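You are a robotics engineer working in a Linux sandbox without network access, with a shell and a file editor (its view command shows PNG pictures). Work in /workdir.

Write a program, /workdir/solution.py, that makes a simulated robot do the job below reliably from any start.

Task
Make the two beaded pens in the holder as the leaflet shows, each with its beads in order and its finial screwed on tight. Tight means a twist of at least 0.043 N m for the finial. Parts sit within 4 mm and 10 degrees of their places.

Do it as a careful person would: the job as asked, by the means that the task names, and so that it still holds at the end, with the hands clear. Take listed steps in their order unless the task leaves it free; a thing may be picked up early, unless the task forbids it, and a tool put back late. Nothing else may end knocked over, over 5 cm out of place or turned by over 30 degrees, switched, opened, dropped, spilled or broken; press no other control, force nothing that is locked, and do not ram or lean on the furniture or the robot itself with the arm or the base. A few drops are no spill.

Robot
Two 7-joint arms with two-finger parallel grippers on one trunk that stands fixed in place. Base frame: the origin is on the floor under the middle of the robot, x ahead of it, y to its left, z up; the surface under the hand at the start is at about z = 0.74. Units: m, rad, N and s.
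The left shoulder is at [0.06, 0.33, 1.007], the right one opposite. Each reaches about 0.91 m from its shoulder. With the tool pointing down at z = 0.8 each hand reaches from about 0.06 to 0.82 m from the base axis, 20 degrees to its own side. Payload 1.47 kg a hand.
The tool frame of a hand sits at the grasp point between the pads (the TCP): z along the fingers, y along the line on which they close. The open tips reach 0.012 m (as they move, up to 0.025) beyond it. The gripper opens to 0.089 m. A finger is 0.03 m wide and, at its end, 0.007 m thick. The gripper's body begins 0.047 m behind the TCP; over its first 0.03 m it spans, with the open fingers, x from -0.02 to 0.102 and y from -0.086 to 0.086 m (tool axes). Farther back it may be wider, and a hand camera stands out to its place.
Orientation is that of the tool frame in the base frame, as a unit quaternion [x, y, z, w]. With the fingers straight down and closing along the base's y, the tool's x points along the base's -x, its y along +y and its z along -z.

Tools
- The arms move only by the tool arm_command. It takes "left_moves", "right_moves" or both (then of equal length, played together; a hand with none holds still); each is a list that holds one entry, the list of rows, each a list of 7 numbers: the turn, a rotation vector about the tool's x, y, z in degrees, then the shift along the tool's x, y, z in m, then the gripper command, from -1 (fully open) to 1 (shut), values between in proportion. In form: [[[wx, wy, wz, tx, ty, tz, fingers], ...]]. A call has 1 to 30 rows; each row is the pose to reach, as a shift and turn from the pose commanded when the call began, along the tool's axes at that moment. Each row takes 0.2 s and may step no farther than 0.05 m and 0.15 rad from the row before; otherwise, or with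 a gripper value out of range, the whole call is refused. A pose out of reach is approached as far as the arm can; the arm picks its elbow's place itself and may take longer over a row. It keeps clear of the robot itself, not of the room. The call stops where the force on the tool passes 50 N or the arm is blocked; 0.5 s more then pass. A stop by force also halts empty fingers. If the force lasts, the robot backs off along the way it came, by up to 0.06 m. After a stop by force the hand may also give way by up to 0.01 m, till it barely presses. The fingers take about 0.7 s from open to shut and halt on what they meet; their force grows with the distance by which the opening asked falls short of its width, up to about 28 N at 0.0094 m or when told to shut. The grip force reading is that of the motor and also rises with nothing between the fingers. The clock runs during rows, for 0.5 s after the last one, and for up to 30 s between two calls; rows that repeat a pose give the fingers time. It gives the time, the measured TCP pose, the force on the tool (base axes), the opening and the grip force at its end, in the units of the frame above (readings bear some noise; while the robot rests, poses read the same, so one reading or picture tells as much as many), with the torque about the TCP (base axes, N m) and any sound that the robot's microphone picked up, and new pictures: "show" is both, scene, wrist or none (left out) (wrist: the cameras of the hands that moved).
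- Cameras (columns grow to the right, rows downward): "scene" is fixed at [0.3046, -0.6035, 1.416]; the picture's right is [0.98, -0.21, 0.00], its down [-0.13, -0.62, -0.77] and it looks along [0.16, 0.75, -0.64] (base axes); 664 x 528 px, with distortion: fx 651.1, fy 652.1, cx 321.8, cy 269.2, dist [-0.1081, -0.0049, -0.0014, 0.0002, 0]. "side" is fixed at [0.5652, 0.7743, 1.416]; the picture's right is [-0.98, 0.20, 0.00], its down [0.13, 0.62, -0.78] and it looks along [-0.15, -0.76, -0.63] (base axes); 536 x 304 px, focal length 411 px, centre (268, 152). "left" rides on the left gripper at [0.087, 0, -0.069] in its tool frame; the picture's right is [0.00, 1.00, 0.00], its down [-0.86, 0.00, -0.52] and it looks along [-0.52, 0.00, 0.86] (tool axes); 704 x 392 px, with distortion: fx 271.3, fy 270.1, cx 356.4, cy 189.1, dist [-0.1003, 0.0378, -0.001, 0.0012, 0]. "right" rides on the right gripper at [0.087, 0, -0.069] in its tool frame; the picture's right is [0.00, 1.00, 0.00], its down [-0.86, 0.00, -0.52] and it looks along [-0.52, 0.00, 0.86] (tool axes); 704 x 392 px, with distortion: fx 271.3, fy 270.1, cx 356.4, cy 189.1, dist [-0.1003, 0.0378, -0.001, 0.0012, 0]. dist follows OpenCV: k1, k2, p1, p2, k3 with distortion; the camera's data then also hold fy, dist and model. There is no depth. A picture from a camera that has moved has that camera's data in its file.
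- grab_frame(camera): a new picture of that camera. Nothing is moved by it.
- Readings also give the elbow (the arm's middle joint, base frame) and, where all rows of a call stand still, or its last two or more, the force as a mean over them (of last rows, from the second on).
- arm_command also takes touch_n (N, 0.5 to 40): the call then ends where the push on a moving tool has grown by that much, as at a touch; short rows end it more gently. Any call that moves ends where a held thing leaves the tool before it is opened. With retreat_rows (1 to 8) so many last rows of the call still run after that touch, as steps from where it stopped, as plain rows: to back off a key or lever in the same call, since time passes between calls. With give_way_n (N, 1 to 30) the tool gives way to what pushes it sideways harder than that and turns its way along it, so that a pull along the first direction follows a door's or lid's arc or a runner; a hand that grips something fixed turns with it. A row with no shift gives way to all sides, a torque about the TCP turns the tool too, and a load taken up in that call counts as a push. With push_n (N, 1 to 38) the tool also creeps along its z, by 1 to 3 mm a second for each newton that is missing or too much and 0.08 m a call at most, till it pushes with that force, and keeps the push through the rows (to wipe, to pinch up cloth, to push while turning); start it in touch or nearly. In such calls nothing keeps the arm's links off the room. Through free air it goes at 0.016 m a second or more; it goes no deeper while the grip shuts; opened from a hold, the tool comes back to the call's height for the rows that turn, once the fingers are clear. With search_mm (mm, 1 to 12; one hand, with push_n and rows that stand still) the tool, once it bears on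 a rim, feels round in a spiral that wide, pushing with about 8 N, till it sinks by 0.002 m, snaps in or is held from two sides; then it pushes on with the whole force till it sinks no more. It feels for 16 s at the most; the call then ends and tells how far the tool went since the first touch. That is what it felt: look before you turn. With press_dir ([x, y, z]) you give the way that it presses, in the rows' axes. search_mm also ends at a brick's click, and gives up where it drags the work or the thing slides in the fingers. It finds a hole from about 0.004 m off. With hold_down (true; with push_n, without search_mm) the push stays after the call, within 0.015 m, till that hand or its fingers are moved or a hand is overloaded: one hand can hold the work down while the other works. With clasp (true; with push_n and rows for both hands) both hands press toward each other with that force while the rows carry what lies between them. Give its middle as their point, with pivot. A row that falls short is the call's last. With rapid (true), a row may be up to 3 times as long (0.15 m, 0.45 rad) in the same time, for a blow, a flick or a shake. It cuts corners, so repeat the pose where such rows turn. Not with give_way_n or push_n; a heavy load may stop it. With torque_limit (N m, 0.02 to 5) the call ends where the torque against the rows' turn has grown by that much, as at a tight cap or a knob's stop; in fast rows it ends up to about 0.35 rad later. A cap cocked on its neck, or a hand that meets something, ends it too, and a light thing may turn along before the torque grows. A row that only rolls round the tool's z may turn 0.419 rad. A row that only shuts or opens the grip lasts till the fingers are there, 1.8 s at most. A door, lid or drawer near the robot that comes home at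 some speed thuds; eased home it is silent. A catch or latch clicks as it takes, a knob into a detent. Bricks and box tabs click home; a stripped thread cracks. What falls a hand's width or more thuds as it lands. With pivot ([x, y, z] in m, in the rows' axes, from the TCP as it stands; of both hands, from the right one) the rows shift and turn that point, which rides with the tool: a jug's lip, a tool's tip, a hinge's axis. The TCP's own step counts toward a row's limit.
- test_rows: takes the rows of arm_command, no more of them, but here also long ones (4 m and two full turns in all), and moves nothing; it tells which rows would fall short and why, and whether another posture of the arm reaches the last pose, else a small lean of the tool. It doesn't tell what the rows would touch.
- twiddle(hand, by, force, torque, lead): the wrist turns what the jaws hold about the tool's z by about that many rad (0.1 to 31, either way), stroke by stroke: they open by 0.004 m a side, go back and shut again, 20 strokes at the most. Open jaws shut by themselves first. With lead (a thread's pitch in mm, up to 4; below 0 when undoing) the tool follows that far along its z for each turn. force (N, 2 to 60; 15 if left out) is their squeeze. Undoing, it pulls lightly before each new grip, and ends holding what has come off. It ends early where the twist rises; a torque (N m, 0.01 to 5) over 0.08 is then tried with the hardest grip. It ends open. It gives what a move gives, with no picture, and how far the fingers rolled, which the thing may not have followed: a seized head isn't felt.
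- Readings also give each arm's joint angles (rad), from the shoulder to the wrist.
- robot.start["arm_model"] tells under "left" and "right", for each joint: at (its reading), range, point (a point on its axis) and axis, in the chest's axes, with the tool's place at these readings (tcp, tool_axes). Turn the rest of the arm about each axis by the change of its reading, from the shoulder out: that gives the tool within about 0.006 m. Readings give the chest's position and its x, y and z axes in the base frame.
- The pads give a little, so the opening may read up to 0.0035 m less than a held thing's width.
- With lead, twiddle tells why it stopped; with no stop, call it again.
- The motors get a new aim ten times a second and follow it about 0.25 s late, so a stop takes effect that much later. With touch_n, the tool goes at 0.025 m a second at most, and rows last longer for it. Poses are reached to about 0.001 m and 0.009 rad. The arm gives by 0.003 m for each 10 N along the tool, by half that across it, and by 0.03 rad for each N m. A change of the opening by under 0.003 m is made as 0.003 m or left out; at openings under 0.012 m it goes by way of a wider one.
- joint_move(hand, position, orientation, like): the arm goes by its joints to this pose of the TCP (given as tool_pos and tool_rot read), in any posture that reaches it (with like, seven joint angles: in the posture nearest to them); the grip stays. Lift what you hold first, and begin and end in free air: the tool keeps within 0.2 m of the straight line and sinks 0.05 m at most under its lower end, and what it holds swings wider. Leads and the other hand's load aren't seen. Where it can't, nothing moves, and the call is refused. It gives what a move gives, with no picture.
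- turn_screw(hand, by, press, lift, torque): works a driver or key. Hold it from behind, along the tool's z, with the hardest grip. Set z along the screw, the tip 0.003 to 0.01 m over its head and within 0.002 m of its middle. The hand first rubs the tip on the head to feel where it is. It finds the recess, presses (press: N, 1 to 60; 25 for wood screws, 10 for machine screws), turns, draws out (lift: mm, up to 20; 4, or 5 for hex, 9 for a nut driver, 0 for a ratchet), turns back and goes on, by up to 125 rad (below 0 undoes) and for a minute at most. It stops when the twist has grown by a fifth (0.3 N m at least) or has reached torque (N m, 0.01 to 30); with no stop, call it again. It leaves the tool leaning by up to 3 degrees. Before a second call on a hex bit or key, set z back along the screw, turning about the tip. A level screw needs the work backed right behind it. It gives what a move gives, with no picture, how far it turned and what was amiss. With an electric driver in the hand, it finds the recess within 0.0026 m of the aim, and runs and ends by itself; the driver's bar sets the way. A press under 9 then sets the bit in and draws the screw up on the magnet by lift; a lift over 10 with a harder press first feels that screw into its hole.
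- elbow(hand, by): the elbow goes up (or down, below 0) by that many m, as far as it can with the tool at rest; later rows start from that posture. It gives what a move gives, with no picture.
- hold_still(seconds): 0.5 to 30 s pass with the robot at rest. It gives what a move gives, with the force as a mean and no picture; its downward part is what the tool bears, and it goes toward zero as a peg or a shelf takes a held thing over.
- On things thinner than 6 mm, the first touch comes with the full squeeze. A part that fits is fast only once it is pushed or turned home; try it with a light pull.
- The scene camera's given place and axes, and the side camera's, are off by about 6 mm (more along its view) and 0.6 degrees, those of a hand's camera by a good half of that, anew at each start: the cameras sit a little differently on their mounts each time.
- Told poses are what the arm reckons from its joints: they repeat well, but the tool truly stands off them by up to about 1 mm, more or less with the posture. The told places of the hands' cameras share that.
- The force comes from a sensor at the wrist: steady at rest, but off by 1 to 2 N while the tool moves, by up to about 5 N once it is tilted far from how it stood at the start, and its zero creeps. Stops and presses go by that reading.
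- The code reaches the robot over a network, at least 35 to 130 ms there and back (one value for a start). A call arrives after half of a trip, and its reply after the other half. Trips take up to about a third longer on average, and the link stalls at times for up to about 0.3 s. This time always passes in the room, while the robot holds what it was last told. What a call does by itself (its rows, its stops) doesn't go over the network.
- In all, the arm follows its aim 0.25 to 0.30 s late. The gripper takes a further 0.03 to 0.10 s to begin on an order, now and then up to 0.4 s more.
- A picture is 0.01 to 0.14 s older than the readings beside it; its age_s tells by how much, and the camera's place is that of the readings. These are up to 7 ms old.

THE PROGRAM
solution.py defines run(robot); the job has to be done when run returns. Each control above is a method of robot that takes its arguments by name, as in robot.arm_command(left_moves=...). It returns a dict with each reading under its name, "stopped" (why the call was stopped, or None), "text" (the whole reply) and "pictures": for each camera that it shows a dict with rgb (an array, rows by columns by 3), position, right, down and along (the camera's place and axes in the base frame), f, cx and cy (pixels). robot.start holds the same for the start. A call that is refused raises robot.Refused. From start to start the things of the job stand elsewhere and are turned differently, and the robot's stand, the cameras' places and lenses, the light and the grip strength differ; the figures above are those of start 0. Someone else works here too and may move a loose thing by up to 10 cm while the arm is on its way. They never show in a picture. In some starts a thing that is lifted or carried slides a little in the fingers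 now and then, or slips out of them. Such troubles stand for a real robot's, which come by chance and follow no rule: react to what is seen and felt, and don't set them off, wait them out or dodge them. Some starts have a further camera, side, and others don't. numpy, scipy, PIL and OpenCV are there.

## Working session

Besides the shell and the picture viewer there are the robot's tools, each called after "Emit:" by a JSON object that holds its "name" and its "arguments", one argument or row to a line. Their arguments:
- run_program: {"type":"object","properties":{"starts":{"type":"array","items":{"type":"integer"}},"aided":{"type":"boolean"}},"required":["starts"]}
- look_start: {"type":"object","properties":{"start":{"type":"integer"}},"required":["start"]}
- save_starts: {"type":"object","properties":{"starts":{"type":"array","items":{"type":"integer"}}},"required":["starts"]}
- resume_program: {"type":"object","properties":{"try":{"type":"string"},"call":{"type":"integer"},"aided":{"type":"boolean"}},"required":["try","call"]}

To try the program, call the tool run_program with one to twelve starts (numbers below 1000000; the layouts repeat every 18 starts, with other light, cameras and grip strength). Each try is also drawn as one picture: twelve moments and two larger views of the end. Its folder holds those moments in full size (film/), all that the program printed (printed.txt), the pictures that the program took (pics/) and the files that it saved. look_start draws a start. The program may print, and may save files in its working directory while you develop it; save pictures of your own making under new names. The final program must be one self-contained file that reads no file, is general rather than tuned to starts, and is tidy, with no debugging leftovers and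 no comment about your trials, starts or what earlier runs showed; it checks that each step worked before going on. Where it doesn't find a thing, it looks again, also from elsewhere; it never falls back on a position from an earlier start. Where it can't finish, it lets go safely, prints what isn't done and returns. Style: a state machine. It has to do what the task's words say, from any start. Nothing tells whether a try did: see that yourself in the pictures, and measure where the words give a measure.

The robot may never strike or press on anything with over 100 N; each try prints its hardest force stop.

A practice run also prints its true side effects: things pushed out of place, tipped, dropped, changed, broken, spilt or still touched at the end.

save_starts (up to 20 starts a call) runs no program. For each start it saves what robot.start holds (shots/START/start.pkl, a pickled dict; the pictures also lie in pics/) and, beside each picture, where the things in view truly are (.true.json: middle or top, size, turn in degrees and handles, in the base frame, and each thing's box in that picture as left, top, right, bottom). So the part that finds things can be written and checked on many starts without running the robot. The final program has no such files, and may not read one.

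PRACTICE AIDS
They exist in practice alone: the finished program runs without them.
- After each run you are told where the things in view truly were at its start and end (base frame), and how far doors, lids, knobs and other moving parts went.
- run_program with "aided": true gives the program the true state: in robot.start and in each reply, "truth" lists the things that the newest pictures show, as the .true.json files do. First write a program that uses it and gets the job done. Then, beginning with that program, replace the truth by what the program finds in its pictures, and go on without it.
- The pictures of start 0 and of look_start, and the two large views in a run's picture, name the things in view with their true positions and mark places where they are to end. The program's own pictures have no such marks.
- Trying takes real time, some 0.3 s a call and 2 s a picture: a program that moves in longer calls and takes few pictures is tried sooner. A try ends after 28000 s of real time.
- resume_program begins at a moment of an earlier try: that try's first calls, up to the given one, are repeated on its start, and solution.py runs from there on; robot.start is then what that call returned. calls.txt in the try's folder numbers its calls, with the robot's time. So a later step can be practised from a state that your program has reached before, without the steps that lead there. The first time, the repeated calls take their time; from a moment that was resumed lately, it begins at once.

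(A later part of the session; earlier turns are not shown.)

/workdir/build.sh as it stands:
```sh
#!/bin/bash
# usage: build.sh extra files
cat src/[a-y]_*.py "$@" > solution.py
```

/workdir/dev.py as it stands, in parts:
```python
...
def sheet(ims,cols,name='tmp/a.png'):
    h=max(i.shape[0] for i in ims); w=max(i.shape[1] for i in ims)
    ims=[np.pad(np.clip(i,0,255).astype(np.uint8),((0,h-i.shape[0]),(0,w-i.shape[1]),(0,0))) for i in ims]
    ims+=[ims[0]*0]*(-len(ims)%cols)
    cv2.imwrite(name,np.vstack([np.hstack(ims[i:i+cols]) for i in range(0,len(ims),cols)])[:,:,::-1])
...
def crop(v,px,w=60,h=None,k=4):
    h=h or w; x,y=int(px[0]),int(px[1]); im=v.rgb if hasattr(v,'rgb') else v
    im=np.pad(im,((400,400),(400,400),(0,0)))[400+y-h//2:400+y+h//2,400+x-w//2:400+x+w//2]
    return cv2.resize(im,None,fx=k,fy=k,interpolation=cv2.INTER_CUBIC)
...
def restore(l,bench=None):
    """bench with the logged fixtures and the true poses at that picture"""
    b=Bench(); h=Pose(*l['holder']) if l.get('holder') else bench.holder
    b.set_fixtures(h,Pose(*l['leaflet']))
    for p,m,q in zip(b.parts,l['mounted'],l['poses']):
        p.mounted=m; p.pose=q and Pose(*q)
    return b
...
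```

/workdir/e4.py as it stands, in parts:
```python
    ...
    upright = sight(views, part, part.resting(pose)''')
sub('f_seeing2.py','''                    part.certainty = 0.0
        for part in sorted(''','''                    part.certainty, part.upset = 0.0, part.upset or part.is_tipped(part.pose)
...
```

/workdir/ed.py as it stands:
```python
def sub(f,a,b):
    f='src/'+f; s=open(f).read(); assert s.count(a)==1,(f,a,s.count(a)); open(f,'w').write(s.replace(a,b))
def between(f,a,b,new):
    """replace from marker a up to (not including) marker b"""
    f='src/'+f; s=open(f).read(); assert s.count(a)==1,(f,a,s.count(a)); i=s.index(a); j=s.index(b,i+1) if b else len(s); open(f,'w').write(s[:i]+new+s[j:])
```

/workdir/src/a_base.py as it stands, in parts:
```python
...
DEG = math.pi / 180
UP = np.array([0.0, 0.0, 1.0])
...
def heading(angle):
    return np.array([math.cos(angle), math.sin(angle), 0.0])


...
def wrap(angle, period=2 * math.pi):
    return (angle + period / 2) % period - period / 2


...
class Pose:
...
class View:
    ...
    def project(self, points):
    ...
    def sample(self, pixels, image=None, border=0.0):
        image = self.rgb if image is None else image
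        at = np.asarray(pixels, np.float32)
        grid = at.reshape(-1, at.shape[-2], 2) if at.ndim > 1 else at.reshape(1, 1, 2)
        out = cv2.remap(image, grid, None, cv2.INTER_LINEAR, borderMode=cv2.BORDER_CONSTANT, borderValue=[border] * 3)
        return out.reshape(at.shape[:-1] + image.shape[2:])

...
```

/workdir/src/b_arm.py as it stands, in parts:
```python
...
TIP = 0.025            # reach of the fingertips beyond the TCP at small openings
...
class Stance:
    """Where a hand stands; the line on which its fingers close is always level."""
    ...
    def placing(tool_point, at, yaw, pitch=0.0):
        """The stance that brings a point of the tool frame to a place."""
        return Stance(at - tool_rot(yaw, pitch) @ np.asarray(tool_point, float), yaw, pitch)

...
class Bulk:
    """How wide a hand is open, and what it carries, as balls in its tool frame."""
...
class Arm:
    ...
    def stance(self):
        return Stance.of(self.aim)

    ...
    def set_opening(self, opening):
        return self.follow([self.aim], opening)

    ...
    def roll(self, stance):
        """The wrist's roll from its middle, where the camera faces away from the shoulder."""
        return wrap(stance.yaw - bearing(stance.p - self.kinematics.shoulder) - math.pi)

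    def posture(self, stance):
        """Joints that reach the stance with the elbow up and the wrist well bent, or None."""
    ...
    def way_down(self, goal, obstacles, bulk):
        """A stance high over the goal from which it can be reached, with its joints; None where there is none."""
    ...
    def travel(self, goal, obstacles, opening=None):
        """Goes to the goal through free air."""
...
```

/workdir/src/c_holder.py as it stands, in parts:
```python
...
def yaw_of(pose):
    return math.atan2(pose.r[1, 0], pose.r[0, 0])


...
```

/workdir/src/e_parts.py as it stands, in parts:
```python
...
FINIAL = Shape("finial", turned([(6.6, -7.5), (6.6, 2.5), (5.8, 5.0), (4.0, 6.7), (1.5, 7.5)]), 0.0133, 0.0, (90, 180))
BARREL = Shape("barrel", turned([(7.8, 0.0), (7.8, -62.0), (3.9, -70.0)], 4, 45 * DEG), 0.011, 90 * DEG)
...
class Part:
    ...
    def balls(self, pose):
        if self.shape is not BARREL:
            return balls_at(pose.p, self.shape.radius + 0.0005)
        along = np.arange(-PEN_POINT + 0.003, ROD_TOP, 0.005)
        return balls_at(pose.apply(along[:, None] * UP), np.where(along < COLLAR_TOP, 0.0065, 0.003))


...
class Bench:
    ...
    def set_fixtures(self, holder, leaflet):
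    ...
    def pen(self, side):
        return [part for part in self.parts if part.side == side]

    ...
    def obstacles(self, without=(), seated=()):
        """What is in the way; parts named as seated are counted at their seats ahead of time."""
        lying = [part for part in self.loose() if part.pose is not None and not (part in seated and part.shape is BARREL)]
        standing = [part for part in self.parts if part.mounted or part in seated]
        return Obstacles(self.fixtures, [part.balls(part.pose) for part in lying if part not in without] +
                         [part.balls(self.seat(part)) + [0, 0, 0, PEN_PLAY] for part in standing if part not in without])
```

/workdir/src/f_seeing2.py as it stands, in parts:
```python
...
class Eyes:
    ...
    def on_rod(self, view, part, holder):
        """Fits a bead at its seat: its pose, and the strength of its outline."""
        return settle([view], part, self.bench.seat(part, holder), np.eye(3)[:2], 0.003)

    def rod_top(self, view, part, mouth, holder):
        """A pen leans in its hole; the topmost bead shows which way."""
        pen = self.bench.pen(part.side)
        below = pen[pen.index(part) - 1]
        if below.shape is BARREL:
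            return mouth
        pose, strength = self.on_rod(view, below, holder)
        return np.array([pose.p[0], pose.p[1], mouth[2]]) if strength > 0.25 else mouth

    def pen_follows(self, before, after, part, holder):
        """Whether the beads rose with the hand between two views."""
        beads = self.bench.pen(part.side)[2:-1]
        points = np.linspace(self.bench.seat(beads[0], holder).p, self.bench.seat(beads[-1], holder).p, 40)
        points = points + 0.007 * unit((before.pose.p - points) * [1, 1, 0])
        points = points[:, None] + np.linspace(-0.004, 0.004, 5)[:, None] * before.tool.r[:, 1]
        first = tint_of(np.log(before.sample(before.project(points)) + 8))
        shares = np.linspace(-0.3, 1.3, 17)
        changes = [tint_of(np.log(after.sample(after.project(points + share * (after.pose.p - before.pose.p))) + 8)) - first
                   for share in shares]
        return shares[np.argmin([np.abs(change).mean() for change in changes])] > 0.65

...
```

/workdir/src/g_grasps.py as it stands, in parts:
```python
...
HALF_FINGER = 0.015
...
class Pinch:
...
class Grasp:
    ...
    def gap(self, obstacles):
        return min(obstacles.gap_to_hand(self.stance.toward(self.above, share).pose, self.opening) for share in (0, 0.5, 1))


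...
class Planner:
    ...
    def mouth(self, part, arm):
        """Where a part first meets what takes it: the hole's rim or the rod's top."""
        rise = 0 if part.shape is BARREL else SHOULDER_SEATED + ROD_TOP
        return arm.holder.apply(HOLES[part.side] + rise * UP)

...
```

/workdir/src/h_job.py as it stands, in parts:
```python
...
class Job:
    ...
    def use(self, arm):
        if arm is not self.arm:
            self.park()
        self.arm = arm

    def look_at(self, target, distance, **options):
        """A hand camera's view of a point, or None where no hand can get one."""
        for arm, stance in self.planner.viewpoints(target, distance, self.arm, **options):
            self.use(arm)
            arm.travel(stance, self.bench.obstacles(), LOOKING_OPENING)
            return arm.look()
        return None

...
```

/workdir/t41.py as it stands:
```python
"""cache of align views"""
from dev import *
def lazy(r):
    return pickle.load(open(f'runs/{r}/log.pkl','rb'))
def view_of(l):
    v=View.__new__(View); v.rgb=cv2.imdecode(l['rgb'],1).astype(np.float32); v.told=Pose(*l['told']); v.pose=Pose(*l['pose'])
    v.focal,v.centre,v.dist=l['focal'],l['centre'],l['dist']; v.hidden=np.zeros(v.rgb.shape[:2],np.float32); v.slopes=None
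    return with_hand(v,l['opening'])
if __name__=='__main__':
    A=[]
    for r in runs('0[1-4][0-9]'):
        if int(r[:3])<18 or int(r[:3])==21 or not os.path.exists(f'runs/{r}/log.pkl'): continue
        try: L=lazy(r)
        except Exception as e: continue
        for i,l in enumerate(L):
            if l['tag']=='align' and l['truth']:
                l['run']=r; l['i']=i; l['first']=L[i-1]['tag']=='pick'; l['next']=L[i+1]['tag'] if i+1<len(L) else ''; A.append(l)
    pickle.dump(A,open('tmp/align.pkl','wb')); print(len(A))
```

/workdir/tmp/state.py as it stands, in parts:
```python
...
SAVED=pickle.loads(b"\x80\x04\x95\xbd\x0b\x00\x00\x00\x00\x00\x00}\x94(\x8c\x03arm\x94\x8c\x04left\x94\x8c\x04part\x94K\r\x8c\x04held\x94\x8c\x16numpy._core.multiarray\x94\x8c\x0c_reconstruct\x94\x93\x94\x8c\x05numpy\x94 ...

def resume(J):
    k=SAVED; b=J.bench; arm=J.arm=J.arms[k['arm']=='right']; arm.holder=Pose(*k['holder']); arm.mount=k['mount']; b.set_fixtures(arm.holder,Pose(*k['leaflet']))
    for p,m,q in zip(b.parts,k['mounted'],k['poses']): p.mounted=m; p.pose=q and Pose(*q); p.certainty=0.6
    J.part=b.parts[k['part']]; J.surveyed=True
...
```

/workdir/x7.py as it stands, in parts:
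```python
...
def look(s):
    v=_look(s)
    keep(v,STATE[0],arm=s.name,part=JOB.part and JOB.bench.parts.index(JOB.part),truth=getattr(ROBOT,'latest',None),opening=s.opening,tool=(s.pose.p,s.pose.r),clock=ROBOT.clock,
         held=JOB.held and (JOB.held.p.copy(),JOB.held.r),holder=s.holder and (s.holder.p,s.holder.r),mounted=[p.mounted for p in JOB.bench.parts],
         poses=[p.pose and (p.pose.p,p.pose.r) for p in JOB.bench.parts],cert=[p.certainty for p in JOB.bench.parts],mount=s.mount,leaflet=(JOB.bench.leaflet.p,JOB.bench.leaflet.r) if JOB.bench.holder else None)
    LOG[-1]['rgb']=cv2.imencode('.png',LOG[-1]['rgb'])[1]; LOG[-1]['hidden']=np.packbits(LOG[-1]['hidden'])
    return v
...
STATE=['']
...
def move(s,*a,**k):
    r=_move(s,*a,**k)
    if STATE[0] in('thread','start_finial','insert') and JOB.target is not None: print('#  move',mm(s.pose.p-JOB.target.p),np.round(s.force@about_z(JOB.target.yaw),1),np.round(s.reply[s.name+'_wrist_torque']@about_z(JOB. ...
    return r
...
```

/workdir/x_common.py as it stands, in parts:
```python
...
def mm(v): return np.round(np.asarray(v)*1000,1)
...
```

```bash
cd /workdir && for r in runs/03[345]_*; do echo $r; grep -v '^#' $r/out.txt | cut -c1-150; done; cat t64.py; cat t65.py
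```

```text
runs/034_start108
   [joint_move] [ 0.48  0.16 -0.    1.75  0.    1.23  0.47]
   [joint_move] [ 0.48  0.16 -0.    1.75  0.    1.23  0.47]
   [joint_move] [ 0.48  0.16 -0.    1.75  0.    1.23  0.47]
   [joint_move] [ 0.48  0.16 -0.    1.75  0.    1.23  0.47]
(0, 0) [-0.2  2.1] 0.7 desc 0,-1,-1 turn -2,-3,-2 lift 0,0,0 1 2,3,2
   [joint_move] [ 0.48  0.16 -0.    1.75  0.    1.23  0.47]
   [joint_move] [ 0.48  0.16 -0.    1.75  0.    1.23  0.47]
   [joint_move] [ 0.48  0.16 -0.    1.75  0.    1.23  0.47]
   [joint_move] [ 0.48  0.16 -0.    1.75  0.    1.23  0.47]
(1, 0) [-0.   2.7] 0.7 desc 0,1,1 turn -1,-1,-2 lift 0,0,1 1 1,1,1
   [joint_move] [ 0.48  0.16 -0.    1.75  0.    1.23  0.47]
   [joint_move] [ 0.48  0.16 -0.    1.75  0.    1.23  0.47]
   [joint_move] [ 0.48  0.16 -0.    1.75  0.    1.23  0.47]
   [joint_move] [ 0.48  0.16 -0.    1.75  0.    1.23  0.47]
(-1, 0) [0.7 1.9] 0.5 desc 0,-1,-3 turn -3,-3,-2 lift 0,0,0 1 3,3,3
   [joint_move] [ 0.48  0.16 -0.    1.75  0.    1.23  0.47]
   [joint_move] [ 0.48  0.16 -0.    1.75  0.    1.23  0.47]
   [joint_move] [ 0.48  0.16 -0.    1.75  0.    1.23  0.47]
   [joint_move] [ 0.48  0.16 -0.    1.75  0.    1.23  0.47]
(0, 1) [0.7 1.2] 0.6 desc 0,2,2 turn -2,-2,-2 lift 0,0,0 1 2,2,2
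   [joint_move] [ 0.48  0.16 -0.    1.75  0.    1.23  0.47]
   [joint_move] [ 0.48  0.16 -0.    1.75  0.    1.23  0.47]
   [joint_move] [ 0.48  0.16 -0.    1.75  0.    1.23  0.47]
   [joint_move] [ 0.48  0.16 -0.    1.75  0.    1.23  0.47]
(0, -1) [1.4 1.9] 0.5 desc 0,0,0 turn -3,-3,-3 lift 0,0,0 1 3,3,3
   [joint_move] [ 0.48  0.16 -0.    1.75  0.    1.23  0.47]
   [joint_move] [ 0.48  0.16 -0.    1.75  0.    1.23  0.47]
   [joint_move] [ 0.48  0.16 -0.    1.75  0.    1.23  0.47]
   [joint_move] [ 0.48  0.16 -0.    1.75  0.    1.23  0.47]
(0, 0) [1.7 2.5] 0.5 desc 0,1,0 turn -2,-3,-2 lift 0,1,1 1 2,1,1
   [joint_move] [ 0.48  0.16 -0.    1.75  0.    1.23  0.47]
   [joint_move] [ 0.48  0.16 -0.    1.75  0.    1.23  0.47]
   [joint_move] [ 0.48  0.16 -0.    1.75  0.    1.23  0.47]
   [joint_move] [ 0.48  0.16 -0.    1.75  0.    1.23  0.47]
(1, 1) [1.4 2. ] 0.9 desc 0,2,2 turn -1,-1,-1 lift 1,0,1 1 0,1,0
   [joint_move] [ 0.48  0.16 -0.    1.75  0.    1.23  0.47]
   [joint_move] [ 0.48  0.16 -0.    1.75  0.    1.23  0.47]
   [joint_move] [ 0.48  0.16 -0.    1.75  0.    1.23  0.47]
   [joint_move] [ 0.48  0.16 -0.    1.75  0.    1.23  0.47]
(-1, -1) [1.5 3. ] 0.4 desc 0,0,-2 turn -3,-3,-3 lift 0,0,0 1 3,3,3
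   [joint_move] [ 0.48  0.16 -0.    1.75  0.    1.23  0.47]
   [joint_move] [ 0.48  0.16 -0.    1.75  0.    1.23  0.47]
   [joint_move] [ 0.48  0.16 -0.    1.75  0.    1.23  0.47]
   [joint_move] [ 0.48  0.16 -0.    1.75  0.    1.23  0.47]
(1, -1) [0.3 1.9] 0.3 desc 0,-1,-1 turn -4,-4,-4 lift 1,1,1 1 5,5,4
   [joint_move] [ 0.48  0.16 -0.    1.75  0.    1.23  0.47]
   [joint_move] [ 0.48  0.16 -0.    1.75  0.    1.23  0.47]
   [joint_move] [ 0.48  0.16 -0.    1.75  0.    1.23  0.47]
   [joint_move] [ 0.48  0.16 -0.    1.75  0.    1.23  0.47]
(-1, 1) [ 1.1 -0.2] 0.5 desc -1,0,0 turn -4,-5,-4 lift 0,0,0 1 4,4,4
   [joint_move] [ 0.48  0.16 -0.    1.75  0.    1.23  0.47]
   [joint_move] [ 0.48  0.16 -0.    1.75  0.    1.23  0.47]
   [joint_move] [ 0.48  0.16 -0.    1.75  0.    1.23  0.47]
   [joint_move] [ 0.48  0.16 -0.    1.75  0.    1.23  0.47]
(0, 0) [ 0.4 -0.3] 0.6 desc -1,0,0 turn -3,-3,-3 lift 0,0,0 1 5,5,5
runs/035_start108
   [joint_move] [ 0.48  0.16 -0.    1.75  0.    1.23  0.47]
   [joint_move] [ 0.48  0.16 -0.    1.75  0.    1.23  0.47]
   [joint_move] [ 0.48  0.16 -0.    1.75  0.    1.23  0.47]
   [joint_move] [ 0.48  0.16 -0.    1.75  0.    1.23  0.47]
(0, 2) [-0.   2.2] 1.8 desc 0,0,0 turn 0,-2,0 lift 0,0,0 0 
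   [joint_move] [ 0.48  0.16 -0.    1.75  0.    1.23  0.47]
   [joint_move] [ 0.48  0.16 -0.    1.75  0.    1.23  0.47]
   [joint_move] [ 0.48  0.16 -0.    1.75  0.    1.23  0.47]
   [joint_move] [ 0.48  0.16 -0.    1.75  0.    1.23  0.47]
(0, -2) [-0.6  1.9] 0.6 desc 0,1,0 turn -3,-3,-3 lift 1,1,1 1 4,4,4
   [joint_move] [ 0.48  0.16 -0.    1.75  0.    1.23  0.47]
   [joint_move] [ 0.48  0.16 -0.    1.75  0.    1.23  0.47]
   [joint_move] [ 0.48  0.16 -0.    1.75  0.    1.23  0.47]
   [joint_move] [ 0.48  0.16 -0.    1.75  0.    1.23  0.47]
(2, 0) [ 0.4 -0.7] 2.0 desc 0,0,0 turn -3,0,2 lift 0,0,0 1 4,2,2
   [joint_move] [ 0.48  0.16 -0.    1.75  0.    1.23  0.47]
   [joint_move] [ 0.48  0.16 -0.    1.75  0.    1.23  0.47]
   [joint_move] [ 0.48  0.16 -0.    1.75  0.    1.23  0.47]
   [joint_move] [ 0.48  0.16 -0.    1.75  0.    1.23  0.47]
(-2, 0) [ 1.2 -0.3] 0.4 desc 0,0,0 turn -5,-3,-5 lift 0,0,0 1 2,2,2
   [joint_move] [ 0.48  0.16 -0.    1.75  0.    1.23  0.47]
   [joint_move] [ 0.48  0.16 -0.    1.75  0.    1.23  0.47]
   [joint_move] [ 0.48  0.16 -0.    1.75  0.    1.23  0.47]
   [joint_move] [ 0.48  0.16 -0.    1.75  0.    1.23  0.47]
(0, 1.5) [-1.8 -0.9] 0.2 desc 0,0,0 turn 0,6,7 lift 0,0,0 0 
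   [joint_move] [ 0.48  0.16 -0.    1.75  0.    1.23  0.47]
   [joint_move] [ 0.48  0.16 -0.    1.75  0.    1.23  0.47]
   [joint_move] [ 0.48  0.16 -0.    1.75  0.    1.23  0.47]
   [joint_move] [ 0.48  0.16 -0.    1.75  0.    1.23  0.47]
(0, -1.5) [-1.1  0.7] 0.3 desc 0,0,0 turn -1,0,-1 lift 0,0,0 1 1,1,1
   [joint_move] [ 0.48  0.16 -0.    1.75  0.    1.23  0.47]
   [joint_move] [ 0.48  0.16 -0.    1.75  0.    1.23  0.47]
   [joint_move] [ 0.48  0.16 -0.    1.75  0.    1.23  0.47]
   [joint_move] [ 0.48  0.16 -0.    1.75  0.    1.23  0.47]
(1.5, 0) [-1.7 -0.7] -1.5 desc 0,3,3 turn -3,-3,-3 lift 1,0,1 1 2,3,2
   [joint_move] [ 0.48  0.16 -0.    1.75  0.    1.23  0.47]
   [joint_move] [ 0.48  0.16 -0.    1.75  0.    1.23  0.47]
   [joint_move] [ 0.48  0.16 -0.    1.75  0.    1.23  0.47]
   [joint_move] [ 0.48  0.16 -0.    1.75  0.    1.23  0.47]
(-1.5, 0) [-1.5 -0.9] -0.2 desc 0,0,0 turn 0,0,0 lift 0,0,0 0 
   [joint_move] [ 0.48  0.16 -0.    1.75  0.    1.23  0.47]
   [joint_move] [ 0.48  0.16 -0.    1.75  0.    1.23  0.47]
   [joint_move] [ 0.48  0.16 -0.    1.75  0.    1.23  0.47]
   [joint_move] [ 0.48  0.16 -0.    1.75  0.    1.23  0.47]
(0, 2.5) [-1.6 -0.7] 0.2 desc 0,0,0 turn 0,0,0 lift 0,0,0 0 
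   [joint_move] [ 0.48  0.16 -0.    1.75  0.    1.23  0.47]
   [joint_move] [ 0.48  0.16 -0.    1.75  0.    1.23  0.47]
   [joint_move] [ 0.48  0.16 -0.    1.75  0.    1.23  0.47]
   [joint_move] [ 0.48  0.16 -0.    1.75  0.    1.23  0.47]
(0, -2.5) [-1.7 -0.9] 0.2 desc 0,0,0 turn 0,0,-1 lift 0,0,0 1 0,0,1
   [joint_move] [ 0.48  0.16 -0.    1.75  0.    1.23  0.47]
   [joint_move] [ 0.48  0.16 -0.    1.75  0.    1.23  0.47]
   [joint_move] [ 0.48  0.16 -0.    1.75  0.    1.23  0.47]
   [joint_move] [ 0.48  0.16 -0.    1.75  0.    1.23  0.47]
(2.5, 0) [-1.8 -0.6] -1.1 desc 1,1,0 turn -5,-5,-4 lift 1,1,0 1 4,4,5
   [joint_move] [ 0.48  0.16 -0.    1.75  0.    1.23  0.47]
   [joint_move] [ 0.48  0.16 -0.    1.75  0.    1.23  0.47]
   [joint_move] [ 0.48  0.16 -0.    1.75  0.    1.23  0.47]
   [joint_move] [ 0.48  0.16 -0.    1.75  0.    1.23  0.47]
(-2.5, 0) [-1.2 -0.4] 0.2 desc 0,0,0 turn -1,-1,-1 lift 0,0,0 0 
   [joint_move] [ 0.48  0.16 -0.    1.75  0.    1.23  0.47]
   [joint_move] [ 0.48  0.16 -0.    1.75  0.    1.23  0.47]
   [joint_move] [ 0.48  0.16 -0.    1.75  0.    1.23  0.47]
   [joint_move] [ 0.48  0.16 -0.    1.75  0.    1.23  0.47]
(0, 3) [-1.7 -0.9] 0.2 desc 0,0,0 turn 0,0,0 lift 0,0,0 0 
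   [joint_move] [ 0.48  0.16 -0.    1.75  0.    1.23  0.47]
   [joint_move] [ 0.48  0.16 -0.    1.75  0.    1.23  0.47]
   [joint_move] [ 0.48  0.16 -0.    1.75  0.    1.23  0.47]
   [joint_move] [ 0.48  0.16 -0.    1.75  0.    1.23  0.47]
(0, -3) [-2.3 -0.7] -0.0 desc 0,0,0 turn 0,0,0 lift 0,0,0 0 
   [joint_move] [ 0.48  0.16 -0.    1.75  0.    1.23  0.47]
   [joint_move] [ 0.48  0.16 -0.    1.75  0.    1.23  0.47]
   [joint_move] [ 0.48  0.16 -0.    1.75  0.    1.23  0.47]
   [joint_move] [ 0.48  0.16 -0.    1.75  0.    1.23  0.47]
(3, 0) [-2.3 -1.3] -1.1 desc 0,1,0 turn -3,-4,-3 lift 0,1,1 1 3,3,2
   [joint_move] [ 0.48  0.16 -0.    1.75  0.    1.23  0.47]
   [joint_move] [ 0.48  0.16 -0.    1.75  0.    1.23  0.47]
   [joint_move] [ 0.48  0.16 -0.    1.75  0.    1.23  0.47]
   [joint_move] [ 0.48  0.16 -0.    1.75  0.    1.23  0.47]
(-3, 0) [ 0.7 -1.5] 0.4 desc 0,0,0 turn 0,0,0 lift 0,0,0 0 
   [joint_move] [ 0.48  0.16 -0.    1.75  0.    1.23  0.47]
   [joint_move] [ 0.48  0.16 -0.    1.75  0.    1.23  0.47]
   [joint_move] [ 0.48  0.16 -0.    1.75  0.    1.23  0.47]
   [joint_move] [ 0.48  0.16 -0.    1.75  0.    1.23  0.47]
(0, 0) [ 0.2 -1.7] -1.0 desc 0,0,1 turn -2,-3,-3 lift 0,0,0 1 2,4,4
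from t41 import *
import re
names={'left':['orange hexagon bead','yellow cube bead'],'right':['green cube bead','purple hexagon bead']}
P=leaflet_steps(); rows=[]
for r in runs('02[689]')+runs('03[12]'):
    L=lazy(r); txt=open(f'runs/{r}/out.txt').read()
    moves={int(m.group(1)):m.group(2) for m in re.finditer(r'# start_finial .* pic (\d+) call \d+\n((?:#  move.*\n)+)',txt)}
    for i,l in enumerate(L):
        if l['tag']!='align' or l['part']<12 or L[i+1]['tag']!='start_finial': continue
        side=P[l['part']].side; n=names[side][1]; T=[{t['name']:t for t in L[j]['truth'] if t['centre'][2]>0.8} for j in (i,i+1,i+2)]
        if not all(n in t for t in T) or i+1 not in moves: continue
        dr=[wrap(T[k+1][n]['yaw']-T[k][n]['yaw'],360) for k in (0,1)]; took=T[2][n]['centre'][2]>0.888
        mv=[[float(x) for x in re.findall(r'-?\d+\.\d*',s)] for s in moves[i+1].strip().split('\n')]
        hole=Pose(*l['holder']).apply(HOLES[side]); v=view_of(l); yaw=Stance.of(v.tool).yaw; R=about_z(yaw)
        b=restore(l); E=Eyes(b); part=b.parts[l['part']]; held=Pose(*l['held']); H=Pose(*l['holder'])
        h2=E.in_hand(v,part,held,H); top=E.rod_top(v,part,hole+UP*0.1,H)
        fin=[t for t in l['truth'] if t['name']=='finial' and t['centre'][2]>0.905]
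        ferr=(np.array(fin[0]['centre'])-v.tool.apply(h2.p))@R if fin else np.full(3,np.nan)
        berr=(np.array(T[0][n]['centre'])-top)@R
        rows.append((r[4:],side[0],l['arm'][0],round(yaw/DEG),dr,int(took),mm((top-hole)@R)[:2],mm(ferr),mm(berr)[:2],mv[1][2],np.round(np.array(mv[1][3:6])-mv[0][3:6],1),fin and fin[0]['tilt']))
pickle.dump(rows,open('tmp/fin.pkl','wb'))
for q in rows:
    if max(map(abs,q[4]))>=6 or not q[5]: print(*q)
print(len(rows))
from t41 import *
A=[l for l in pickle.load(open('tmp/align.pkl','rb')) if l['part']>=12]; ims=[]
sel=[l for l in A if l['run'] in('032_start107','032_start112','032_start108','029_start100','028_start79') and l['first']]+[l for l in A if l['run'].startswith('031') and l['first']][:8]
for l in sel:
    v=view_of(l); b=restore(l); E=Eyes(b); part=b.parts[l['part']]; H=Pose(*l['holder']); mouth=H.apply(HOLES[part.side]+(SHOULDER_SEATED+ROD_TOP)*UP)
    top=E.rod_top(v,part,mouth,H); bead=b.pen(part.side)[-2]; pose,s=E.on_rod(v,bead,H); held=E.in_hand(v,part,Pose(*l['held']),H)
    ims.append(overlay(v,top+UP*0.004,[(top+ring(0.0001,0),(0,255,0)),(pose.apply(bead.shape.points),(255,0,0)),((v.tool@held).apply(FINIAL.points),(0,0,255))],56,5,90))
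sheet(ims,6)
```

```bash
cd /workdir && tail -5 runs/032_start107/out.txt; tail -4 runs/032_start107/calls.txt; python - <<'E'
from t41 import *
L=lazy('032_start107'); print(len(L),L[-1]['tag'],L[-1]['arm'])
for a in('left','right'):
    l=[l for l in L if l['arm']==a][-1]; print(a,l['holder'][0],l['mount'])
E
cat > mkres.py <<'E'
"""writes tmp/state.py: the job's state at a logged picture"""
from t41 import *
L=lazy(sys.argv[1]); l=L[int(sys.argv[2])]
k={n:l[n] for n in('arm','part','held','holder','mounted','poses','mount','leaflet')}
k['arms']={m['arm']:(m['holder'],m['mount']) for m in L if m['tag']!='calibrate'}
open('tmp/state.py','w').write('\nimport pickle\nSAVED=pickle.loads(%r)\n'%pickle.dumps(k)+'''
def resume(J):
    k=SAVED; b=J.bench; arm=J.arm=J.arms[k['arm']=='right']
    for a in J.arms:
        h,m=k['arms'][a.name]; a.holder=Pose(*h); a.mount=m
    b.set_fixtures(J.arms[1].holder,Pose(*k['leaflet']))
    for p,m,q in zip(b.parts,k['mounted'],k['poses']): p.mounted=m; p.pose=q and Pose(*q); p.certainty=0.6
    J.part=b.parts[k['part']]; J.surveyed=True
    if k['held']:
        J.held=Pose(*k['held']); arm.asked_opening=0; arm.load=J.part.balls(J.held); J.grasp=Grasp(arm,arm.stance,0.03,pinch=Pinch(arm.stance,J.part.shape.width))
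''')
print(l['tag'],l['part'],l['arm'])
E
python mkres.py 032_start107 -1
cat > x14.py <<'E'

def spins():
    o={}
    for t in ROBOT.latest:
        n=t['name']
        if 'hex' in n or 'cube' in n: o[n.split()[0]]=int(round(wrap(t['yaw']-(30 if 'hex' in n else 0),60 if 'hex' in n else 90)))
    return o
def corner_grasps(J,part,spin):
    b=J.bench; around=b.obstacles(without=b.pen(part.side)); out=[]
    for arm in J.arms:
        seat=b.seat(part,arm.holder)
        for yaw in yaw_of(seat)+spin+np.arange(0,2*math.pi-0.01,part.shape.period):
            for sign in (-1,1):
                st=Stance.placing([sign*HALF_FINGER,0,TIP],seat.p-sign*0.003*heading(yaw),yaw,sign*45*DEG)
                g=Grasp(arm,st,0.03,0.05)
                if g.gap(around)<0.005 or arm.posture(st) is None or not arm.way_down(g.above,b.obstacles(),Bulk(0.03)): continue
                out.append((abs(arm.roll(st))+(arm is not J.arm),g))
    out.sort(key=lambda c:c[0]); print('#',[(g.arm.name,round(g.stance.yaw/DEG),round(g.stance.pitch/DEG),round(c,1)) for c,g in out])
    return [g for c,g in out]
def main(J):
    resume(J); STATE[0]='x'; b=J.bench
    for p in b.parts: p.mounted=True
    for side in('left','right'):
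        for pitch,roll in((-40,2),(-40,-2),(-25,2),(-10,0)):
            v=J.look_at(b.seat(b.pen(side)[3]).p,0.16,pitches=(pitch,),turned_by=roll)
            print(side,pitch,v and (J.arm.name,round(J.arm.stance.yaw/DEG),spins()))
    for part in (b.pen('left')[3],b.pen('left')[5],b.pen('right')[1]):
        g=corner_grasps(J,part,0)[0]; arm=g.arm; J.use(arm); arm.travel(g.above,b.obstacles(),g.opening); arm.look()
        arm.move(g.stance,stride=0.01,touch_n=4); arm.look(); s0=spins()
        arm.set_opening(0); arm.look(); s1=spins(); w=arm.opening; f=arm.force
        arm.set_opening(0.03); arm.move(g.above); arm.look(); print(part,s0,s1,mm(w),f,spins())
E
./build.sh x_common.py x7.py tmp/state.py x14.py
```

```text
#  twist 38.2 True the twist at the wrist rose to the torque asked for 20.7 [-0.01, 0.01, 0.03]
# verify chrome finial (left pen) right 953 pic 95 call 397
# choose chrome finial (left pen) right 953 pic 96 call 398
# finish chrome finial (left pen) right 953 pic 96 call 398
Both pens are made.
396 951.7 s twiddle
397 952.6 s arm_command
398 952.7 s grab_frame
399 957.3 s arm_command
96 verify right
left [6.24447194e-01 4.98760900e-04 7.39945241e-01] [-6.68300760e-04 -3.90699691e-03 -4.23789596e-04 -5.55699907e-05
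  3.06903739e-03 -3.73249889e-03]
right [0.62512388 0.0019057  0.74016171] [-2.02164658e-03  5.75065860e-06  5.25013741e-03 -1.28469079e-03
  5.07329866e-03 -1.85723235e-03]
verify 13 right
```

Emit:
{"name": "resume_program", "arguments": {
  "try": "032_start107",
  "call": 398,
  "aided": true
}}

```text
start 107: the program ran to its end; ended at 1044 s after 53 calls; force stops 0; side effects: none; picture: runs/037_start107/film.png
truly, at the start (base frame, m): pink pen barrel middle [0.634, 0.213, 0.745], turned -84.0 degrees; red round bead middle [0.557, 0.138, 0.747], turned -94.0 degrees; white disc bead middle [0.633, -0.266, 0.744], turned 114.0 degrees; orange hexagon bead middle [0.679, 0.159, 0.747], turned -91.0 degrees; pink disc bead middle [0.522, -0.075, 0.744], turned 78.0 degrees; yellow cube bead middle [0.748, -0.401, 0.747], turned -93.0 degrees; teal pen barrel middle [0.55, -0.214, 0.745], turned 78.0 degrees; green cube bead middle [0.433, 0.169, 0.747], turned -76.0 degrees; black disc bead middle [0.562, 0.06, 0.744], turned 106.0 degrees; blue round bead middle [0.456, 0.006, 0.747], turned 81.0 degrees; teal disc bead middle [0.746, -0.217, 0.744], turned -11.0 degrees; purple hexagon bead middle [0.751, -0.054, 0.747], turned -157.0 degrees; finial middle [0.751, 0.096, 0.748], turned 78.0 degrees; finial middle [0.613, -0.175, 0.748], turned -91.0 degrees
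truly, at the end (base frame, m): pink pen barrel middle [0.626, 0.04, 0.82], turned -90.0 degrees; red round bead middle [0.625, 0.039, 0.835], turned -82.0 degrees; white disc bead middle [0.626, 0.04, 0.846], turned 113.0 degrees; orange hexagon bead middle [0.626, 0.041, 0.857], turned -74.0 degrees; pink disc bead middle [0.627, 0.04, 0.869], turned 46.0 degrees; yellow cube bead middle [0.627, 0.04, 0.88], turned 4.0 degrees; teal pen barrel middle [0.625, -0.039, 0.82], turned 89.0 degrees; green cube bead middle [0.625, -0.038, 0.835], turned -90.0 degrees; black disc bead middle [0.625, -0.039, 0.846], turned 160.0 degrees; blue round bead middle [0.625, -0.039, 0.857], turned 47.0 degrees; teal disc bead middle [0.626, -0.039, 0.868], turned 47.0 degrees; purple hexagon bead middle [0.625, -0.039, 0.879], turned -76.0 degrees; finial middle [0.625, -0.039, 0.895], turned 92.0 degrees; finial middle [0.627, 0.04, 0.895], turned -107.0 degrees; leaflet middle [0.93, -0.026, 0.873], turned -100.0 degrees
left -40 ('right', -27, {'orange': 15, 'yellow': 33, 'green': -5, 'purple': -3})|left -40 ('right', 123, {'orange': 15, 'yellow': 33, 'green': -5, 'purple': -3})|left -25 None|left -10 None|right -40 ('right', -33, {'orange': 15, 'yellow': 33, 'green': -5, 'purple': -3})|right -40 ('right', 87, {'orange': 15, 'yellow': 33, 'green': -5, 'purple': -3})|right -25 None|right -10 None|orange hexagonL {'orange': 15, 'yellow': 33, 'green': -5, 'purple': -3} {'orange': 14, 'yellow': 32,|yellow cubeL {'orange': 14, 'yellow': 32, 'green': -5, 'purple': -3} {'orange': 16, 'yellow': 4, 'gr|green cubeR {'orange': 16, 'yellow': 4, 'green': -5, 'purple': -3} {'orange': 16, 'yellow': 4, 'gree
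```

```bash
cd /workdir && grep -v joint runs/037_start107/out.txt | cut -c1-420; cat > t68.py <<'E'
from t41 import *
L=lazy(sys.argv[1]); ims=[]
for l in L:
    v=view_of(l); b=restore(l); H=Pose(*l['holder'])
    side='left' if np.linalg.norm(v.project(b.seat(b.pen('left')[3],H).p)-v.centre)<np.linalg.norm(v.project(b.seat(b.pen('right')[3],H).p)-v.centre) else 'right'
    ims.append(crop(v,v.project(b.seat(b.pen(side)[3],H).p),60,170,3))
sheet(ims,8)
E
python t68.py 037_start107
```

```text
left -40 ('right', -27, {'orange': 15, 'yellow': 33, 'green': -5, 'purple': -3})
left -40 ('right', 123, {'orange': 15, 'yellow': 33, 'green': -5, 'purple': -3})
left -25 None
left -10 None
right -40 ('right', -33, {'orange': 15, 'yellow': 33, 'green': -5, 'purple': -3})
right -40 ('right', 87, {'orange': 15, 'yellow': 33, 'green': -5, 'purple': -3})
right -25 None
right -10 None
# [('left', 240, -45, np.float64(2.5)), ('left', 60, 45, np.float64(2.7))]
orange hexagon (left pen) {'orange': 15, 'yellow': 33, 'green': -5, 'purple': -3} {'orange': 14, 'yellow': 32, 'green': -5, 'purple': -3} 17.9 [-1.5  0.5  0.5] {'orange': 14, 'yellow': 32, 'green': -5, 'purple': -3}
# [('right', 135, 45, np.float64(2.4)), ('right', 315, -45, np.float64(2.7))]
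yellow cube (left pen) {'orange': 14, 'yellow': 32, 'green': -5, 'purple': -3} {'orange': 16, 'yellow': 4, 'green': -5, 'purple': -3} 14.5 [ 0.1 -0.2  0. ] {'orange': 16, 'yellow': 4, 'green': -5, 'purple': -3}
# [('left', 225, 45, np.float64(2.4)), ('left', 45, -45, np.float64(2.7))]
green cube (right pen) {'orange': 16, 'yellow': 4, 'green': -5, 'purple': -3} {'orange': 16, 'yellow': 4, 'green': 0, 'purple': 14} 14.0 [-0.4 -0.1  0.2] {'orange': 16, 'yellow': 4, 'green': 0, 'purple': 14}
```

View /workdir/tmp/a.png

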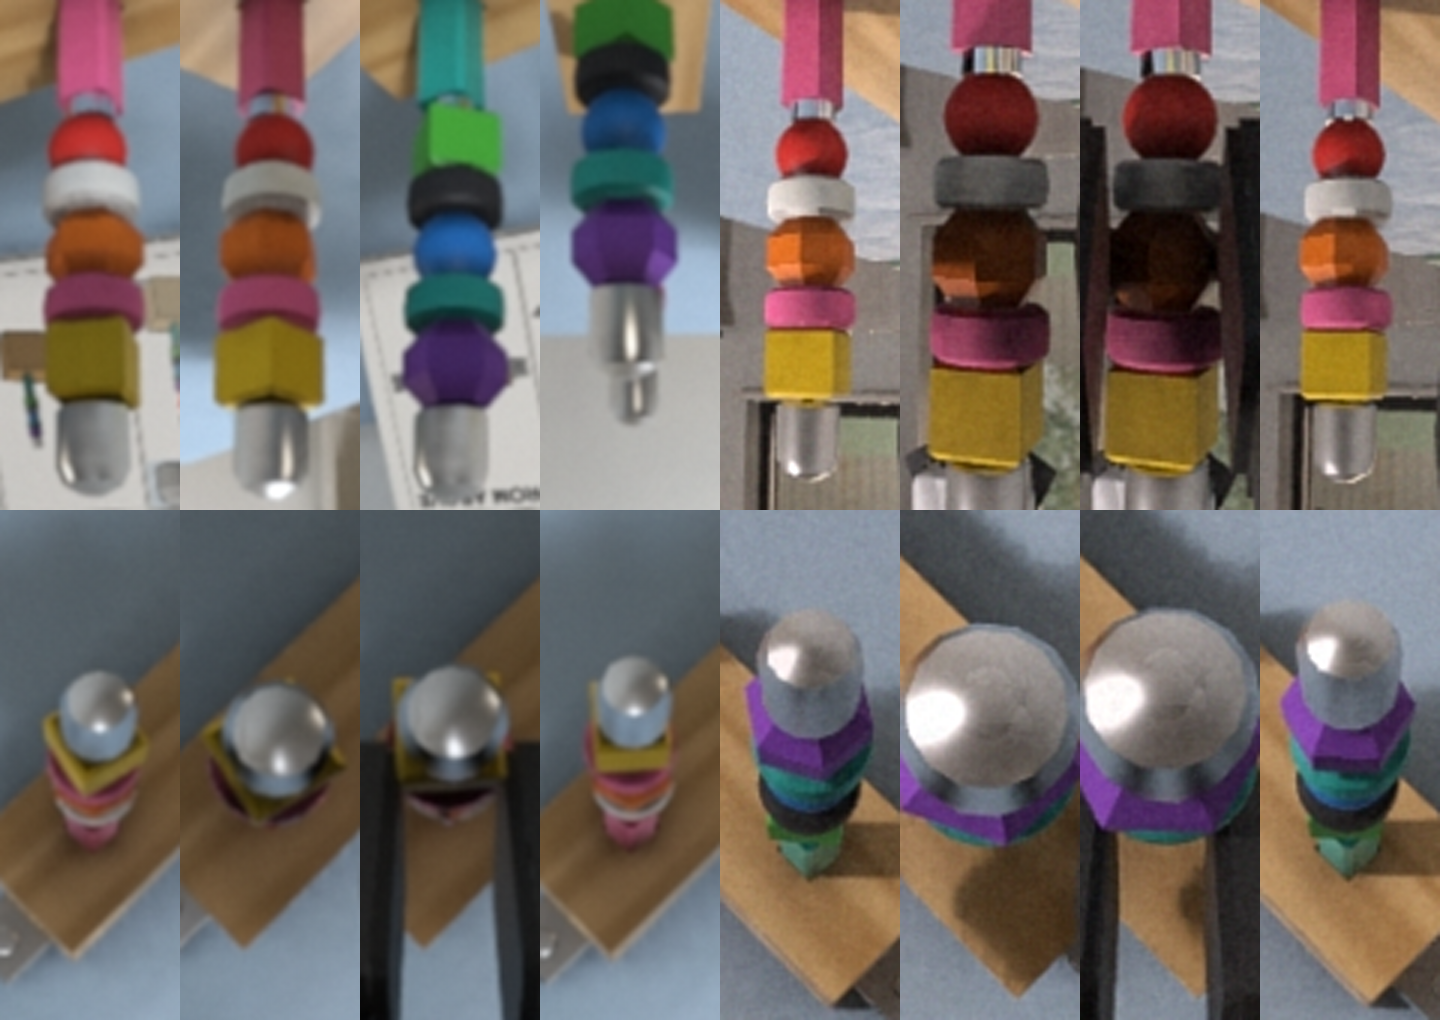

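```bash
cd /workdir && timeout 500 python t65.py
```

```text
(no output)
```

View /workdir/tmp/a.png

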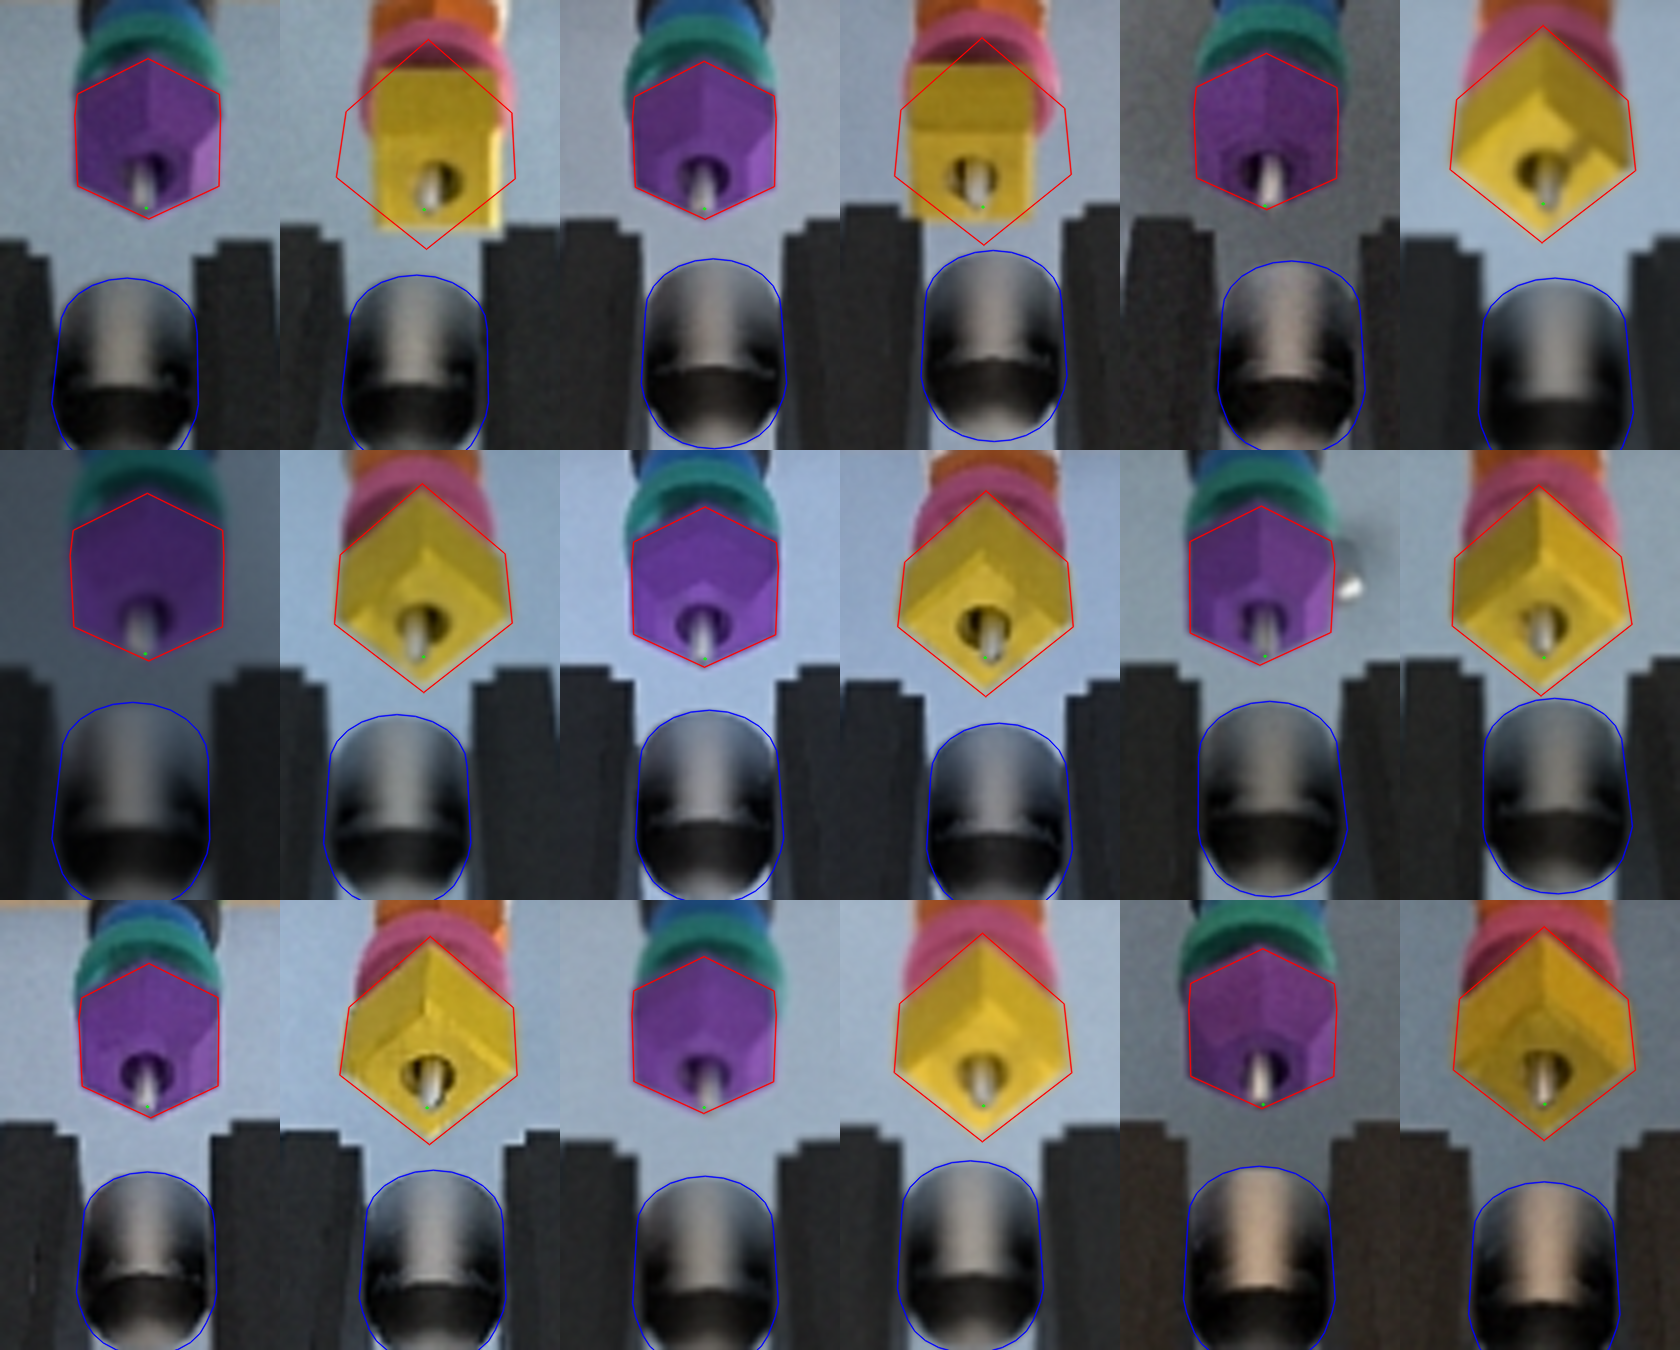

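```bash
cd /workdir && cat > e1.py <<'E'
from ed import *
between('f_seeing2.py','    def rod_top(','    def pen_follows','''    def rod_top(self, view, part, mouth, holder):
        """A pen leans in its hole; the topmost bead shows which way, and for a finial the grey tip within that bead too."""
        pen = self.bench.pen(part.side)
        below = pen[pen.index(part) - 1]
        if below.shape is BARREL:
            return mouth
        pose, strength = self.on_rod(view, below, holder)
        if strength <= 0.25:
            return mouth
        top = np.array([pose.p[0], pose.p[1], mouth[2]])
        if part.shape is not FINIAL:
            return top
        across = np.linspace(-0.0035, 0.0035, 71)[:, None] * view.tool.r[:, 1]
        colours = view.sample(view.project(top + across - np.linspace(0.001, 0.004, 7)[:, None, None] * UP)) + 8
        grey = (colours.min(2) / colours.max(2)).mean(0)
        return top + across[23 + np.convolve(grey, np.hanning(31), "same")[23:-23].argmax()]

''')
E
python e1.py; timeout 500 python t65.py
```

```text
(no output)
```

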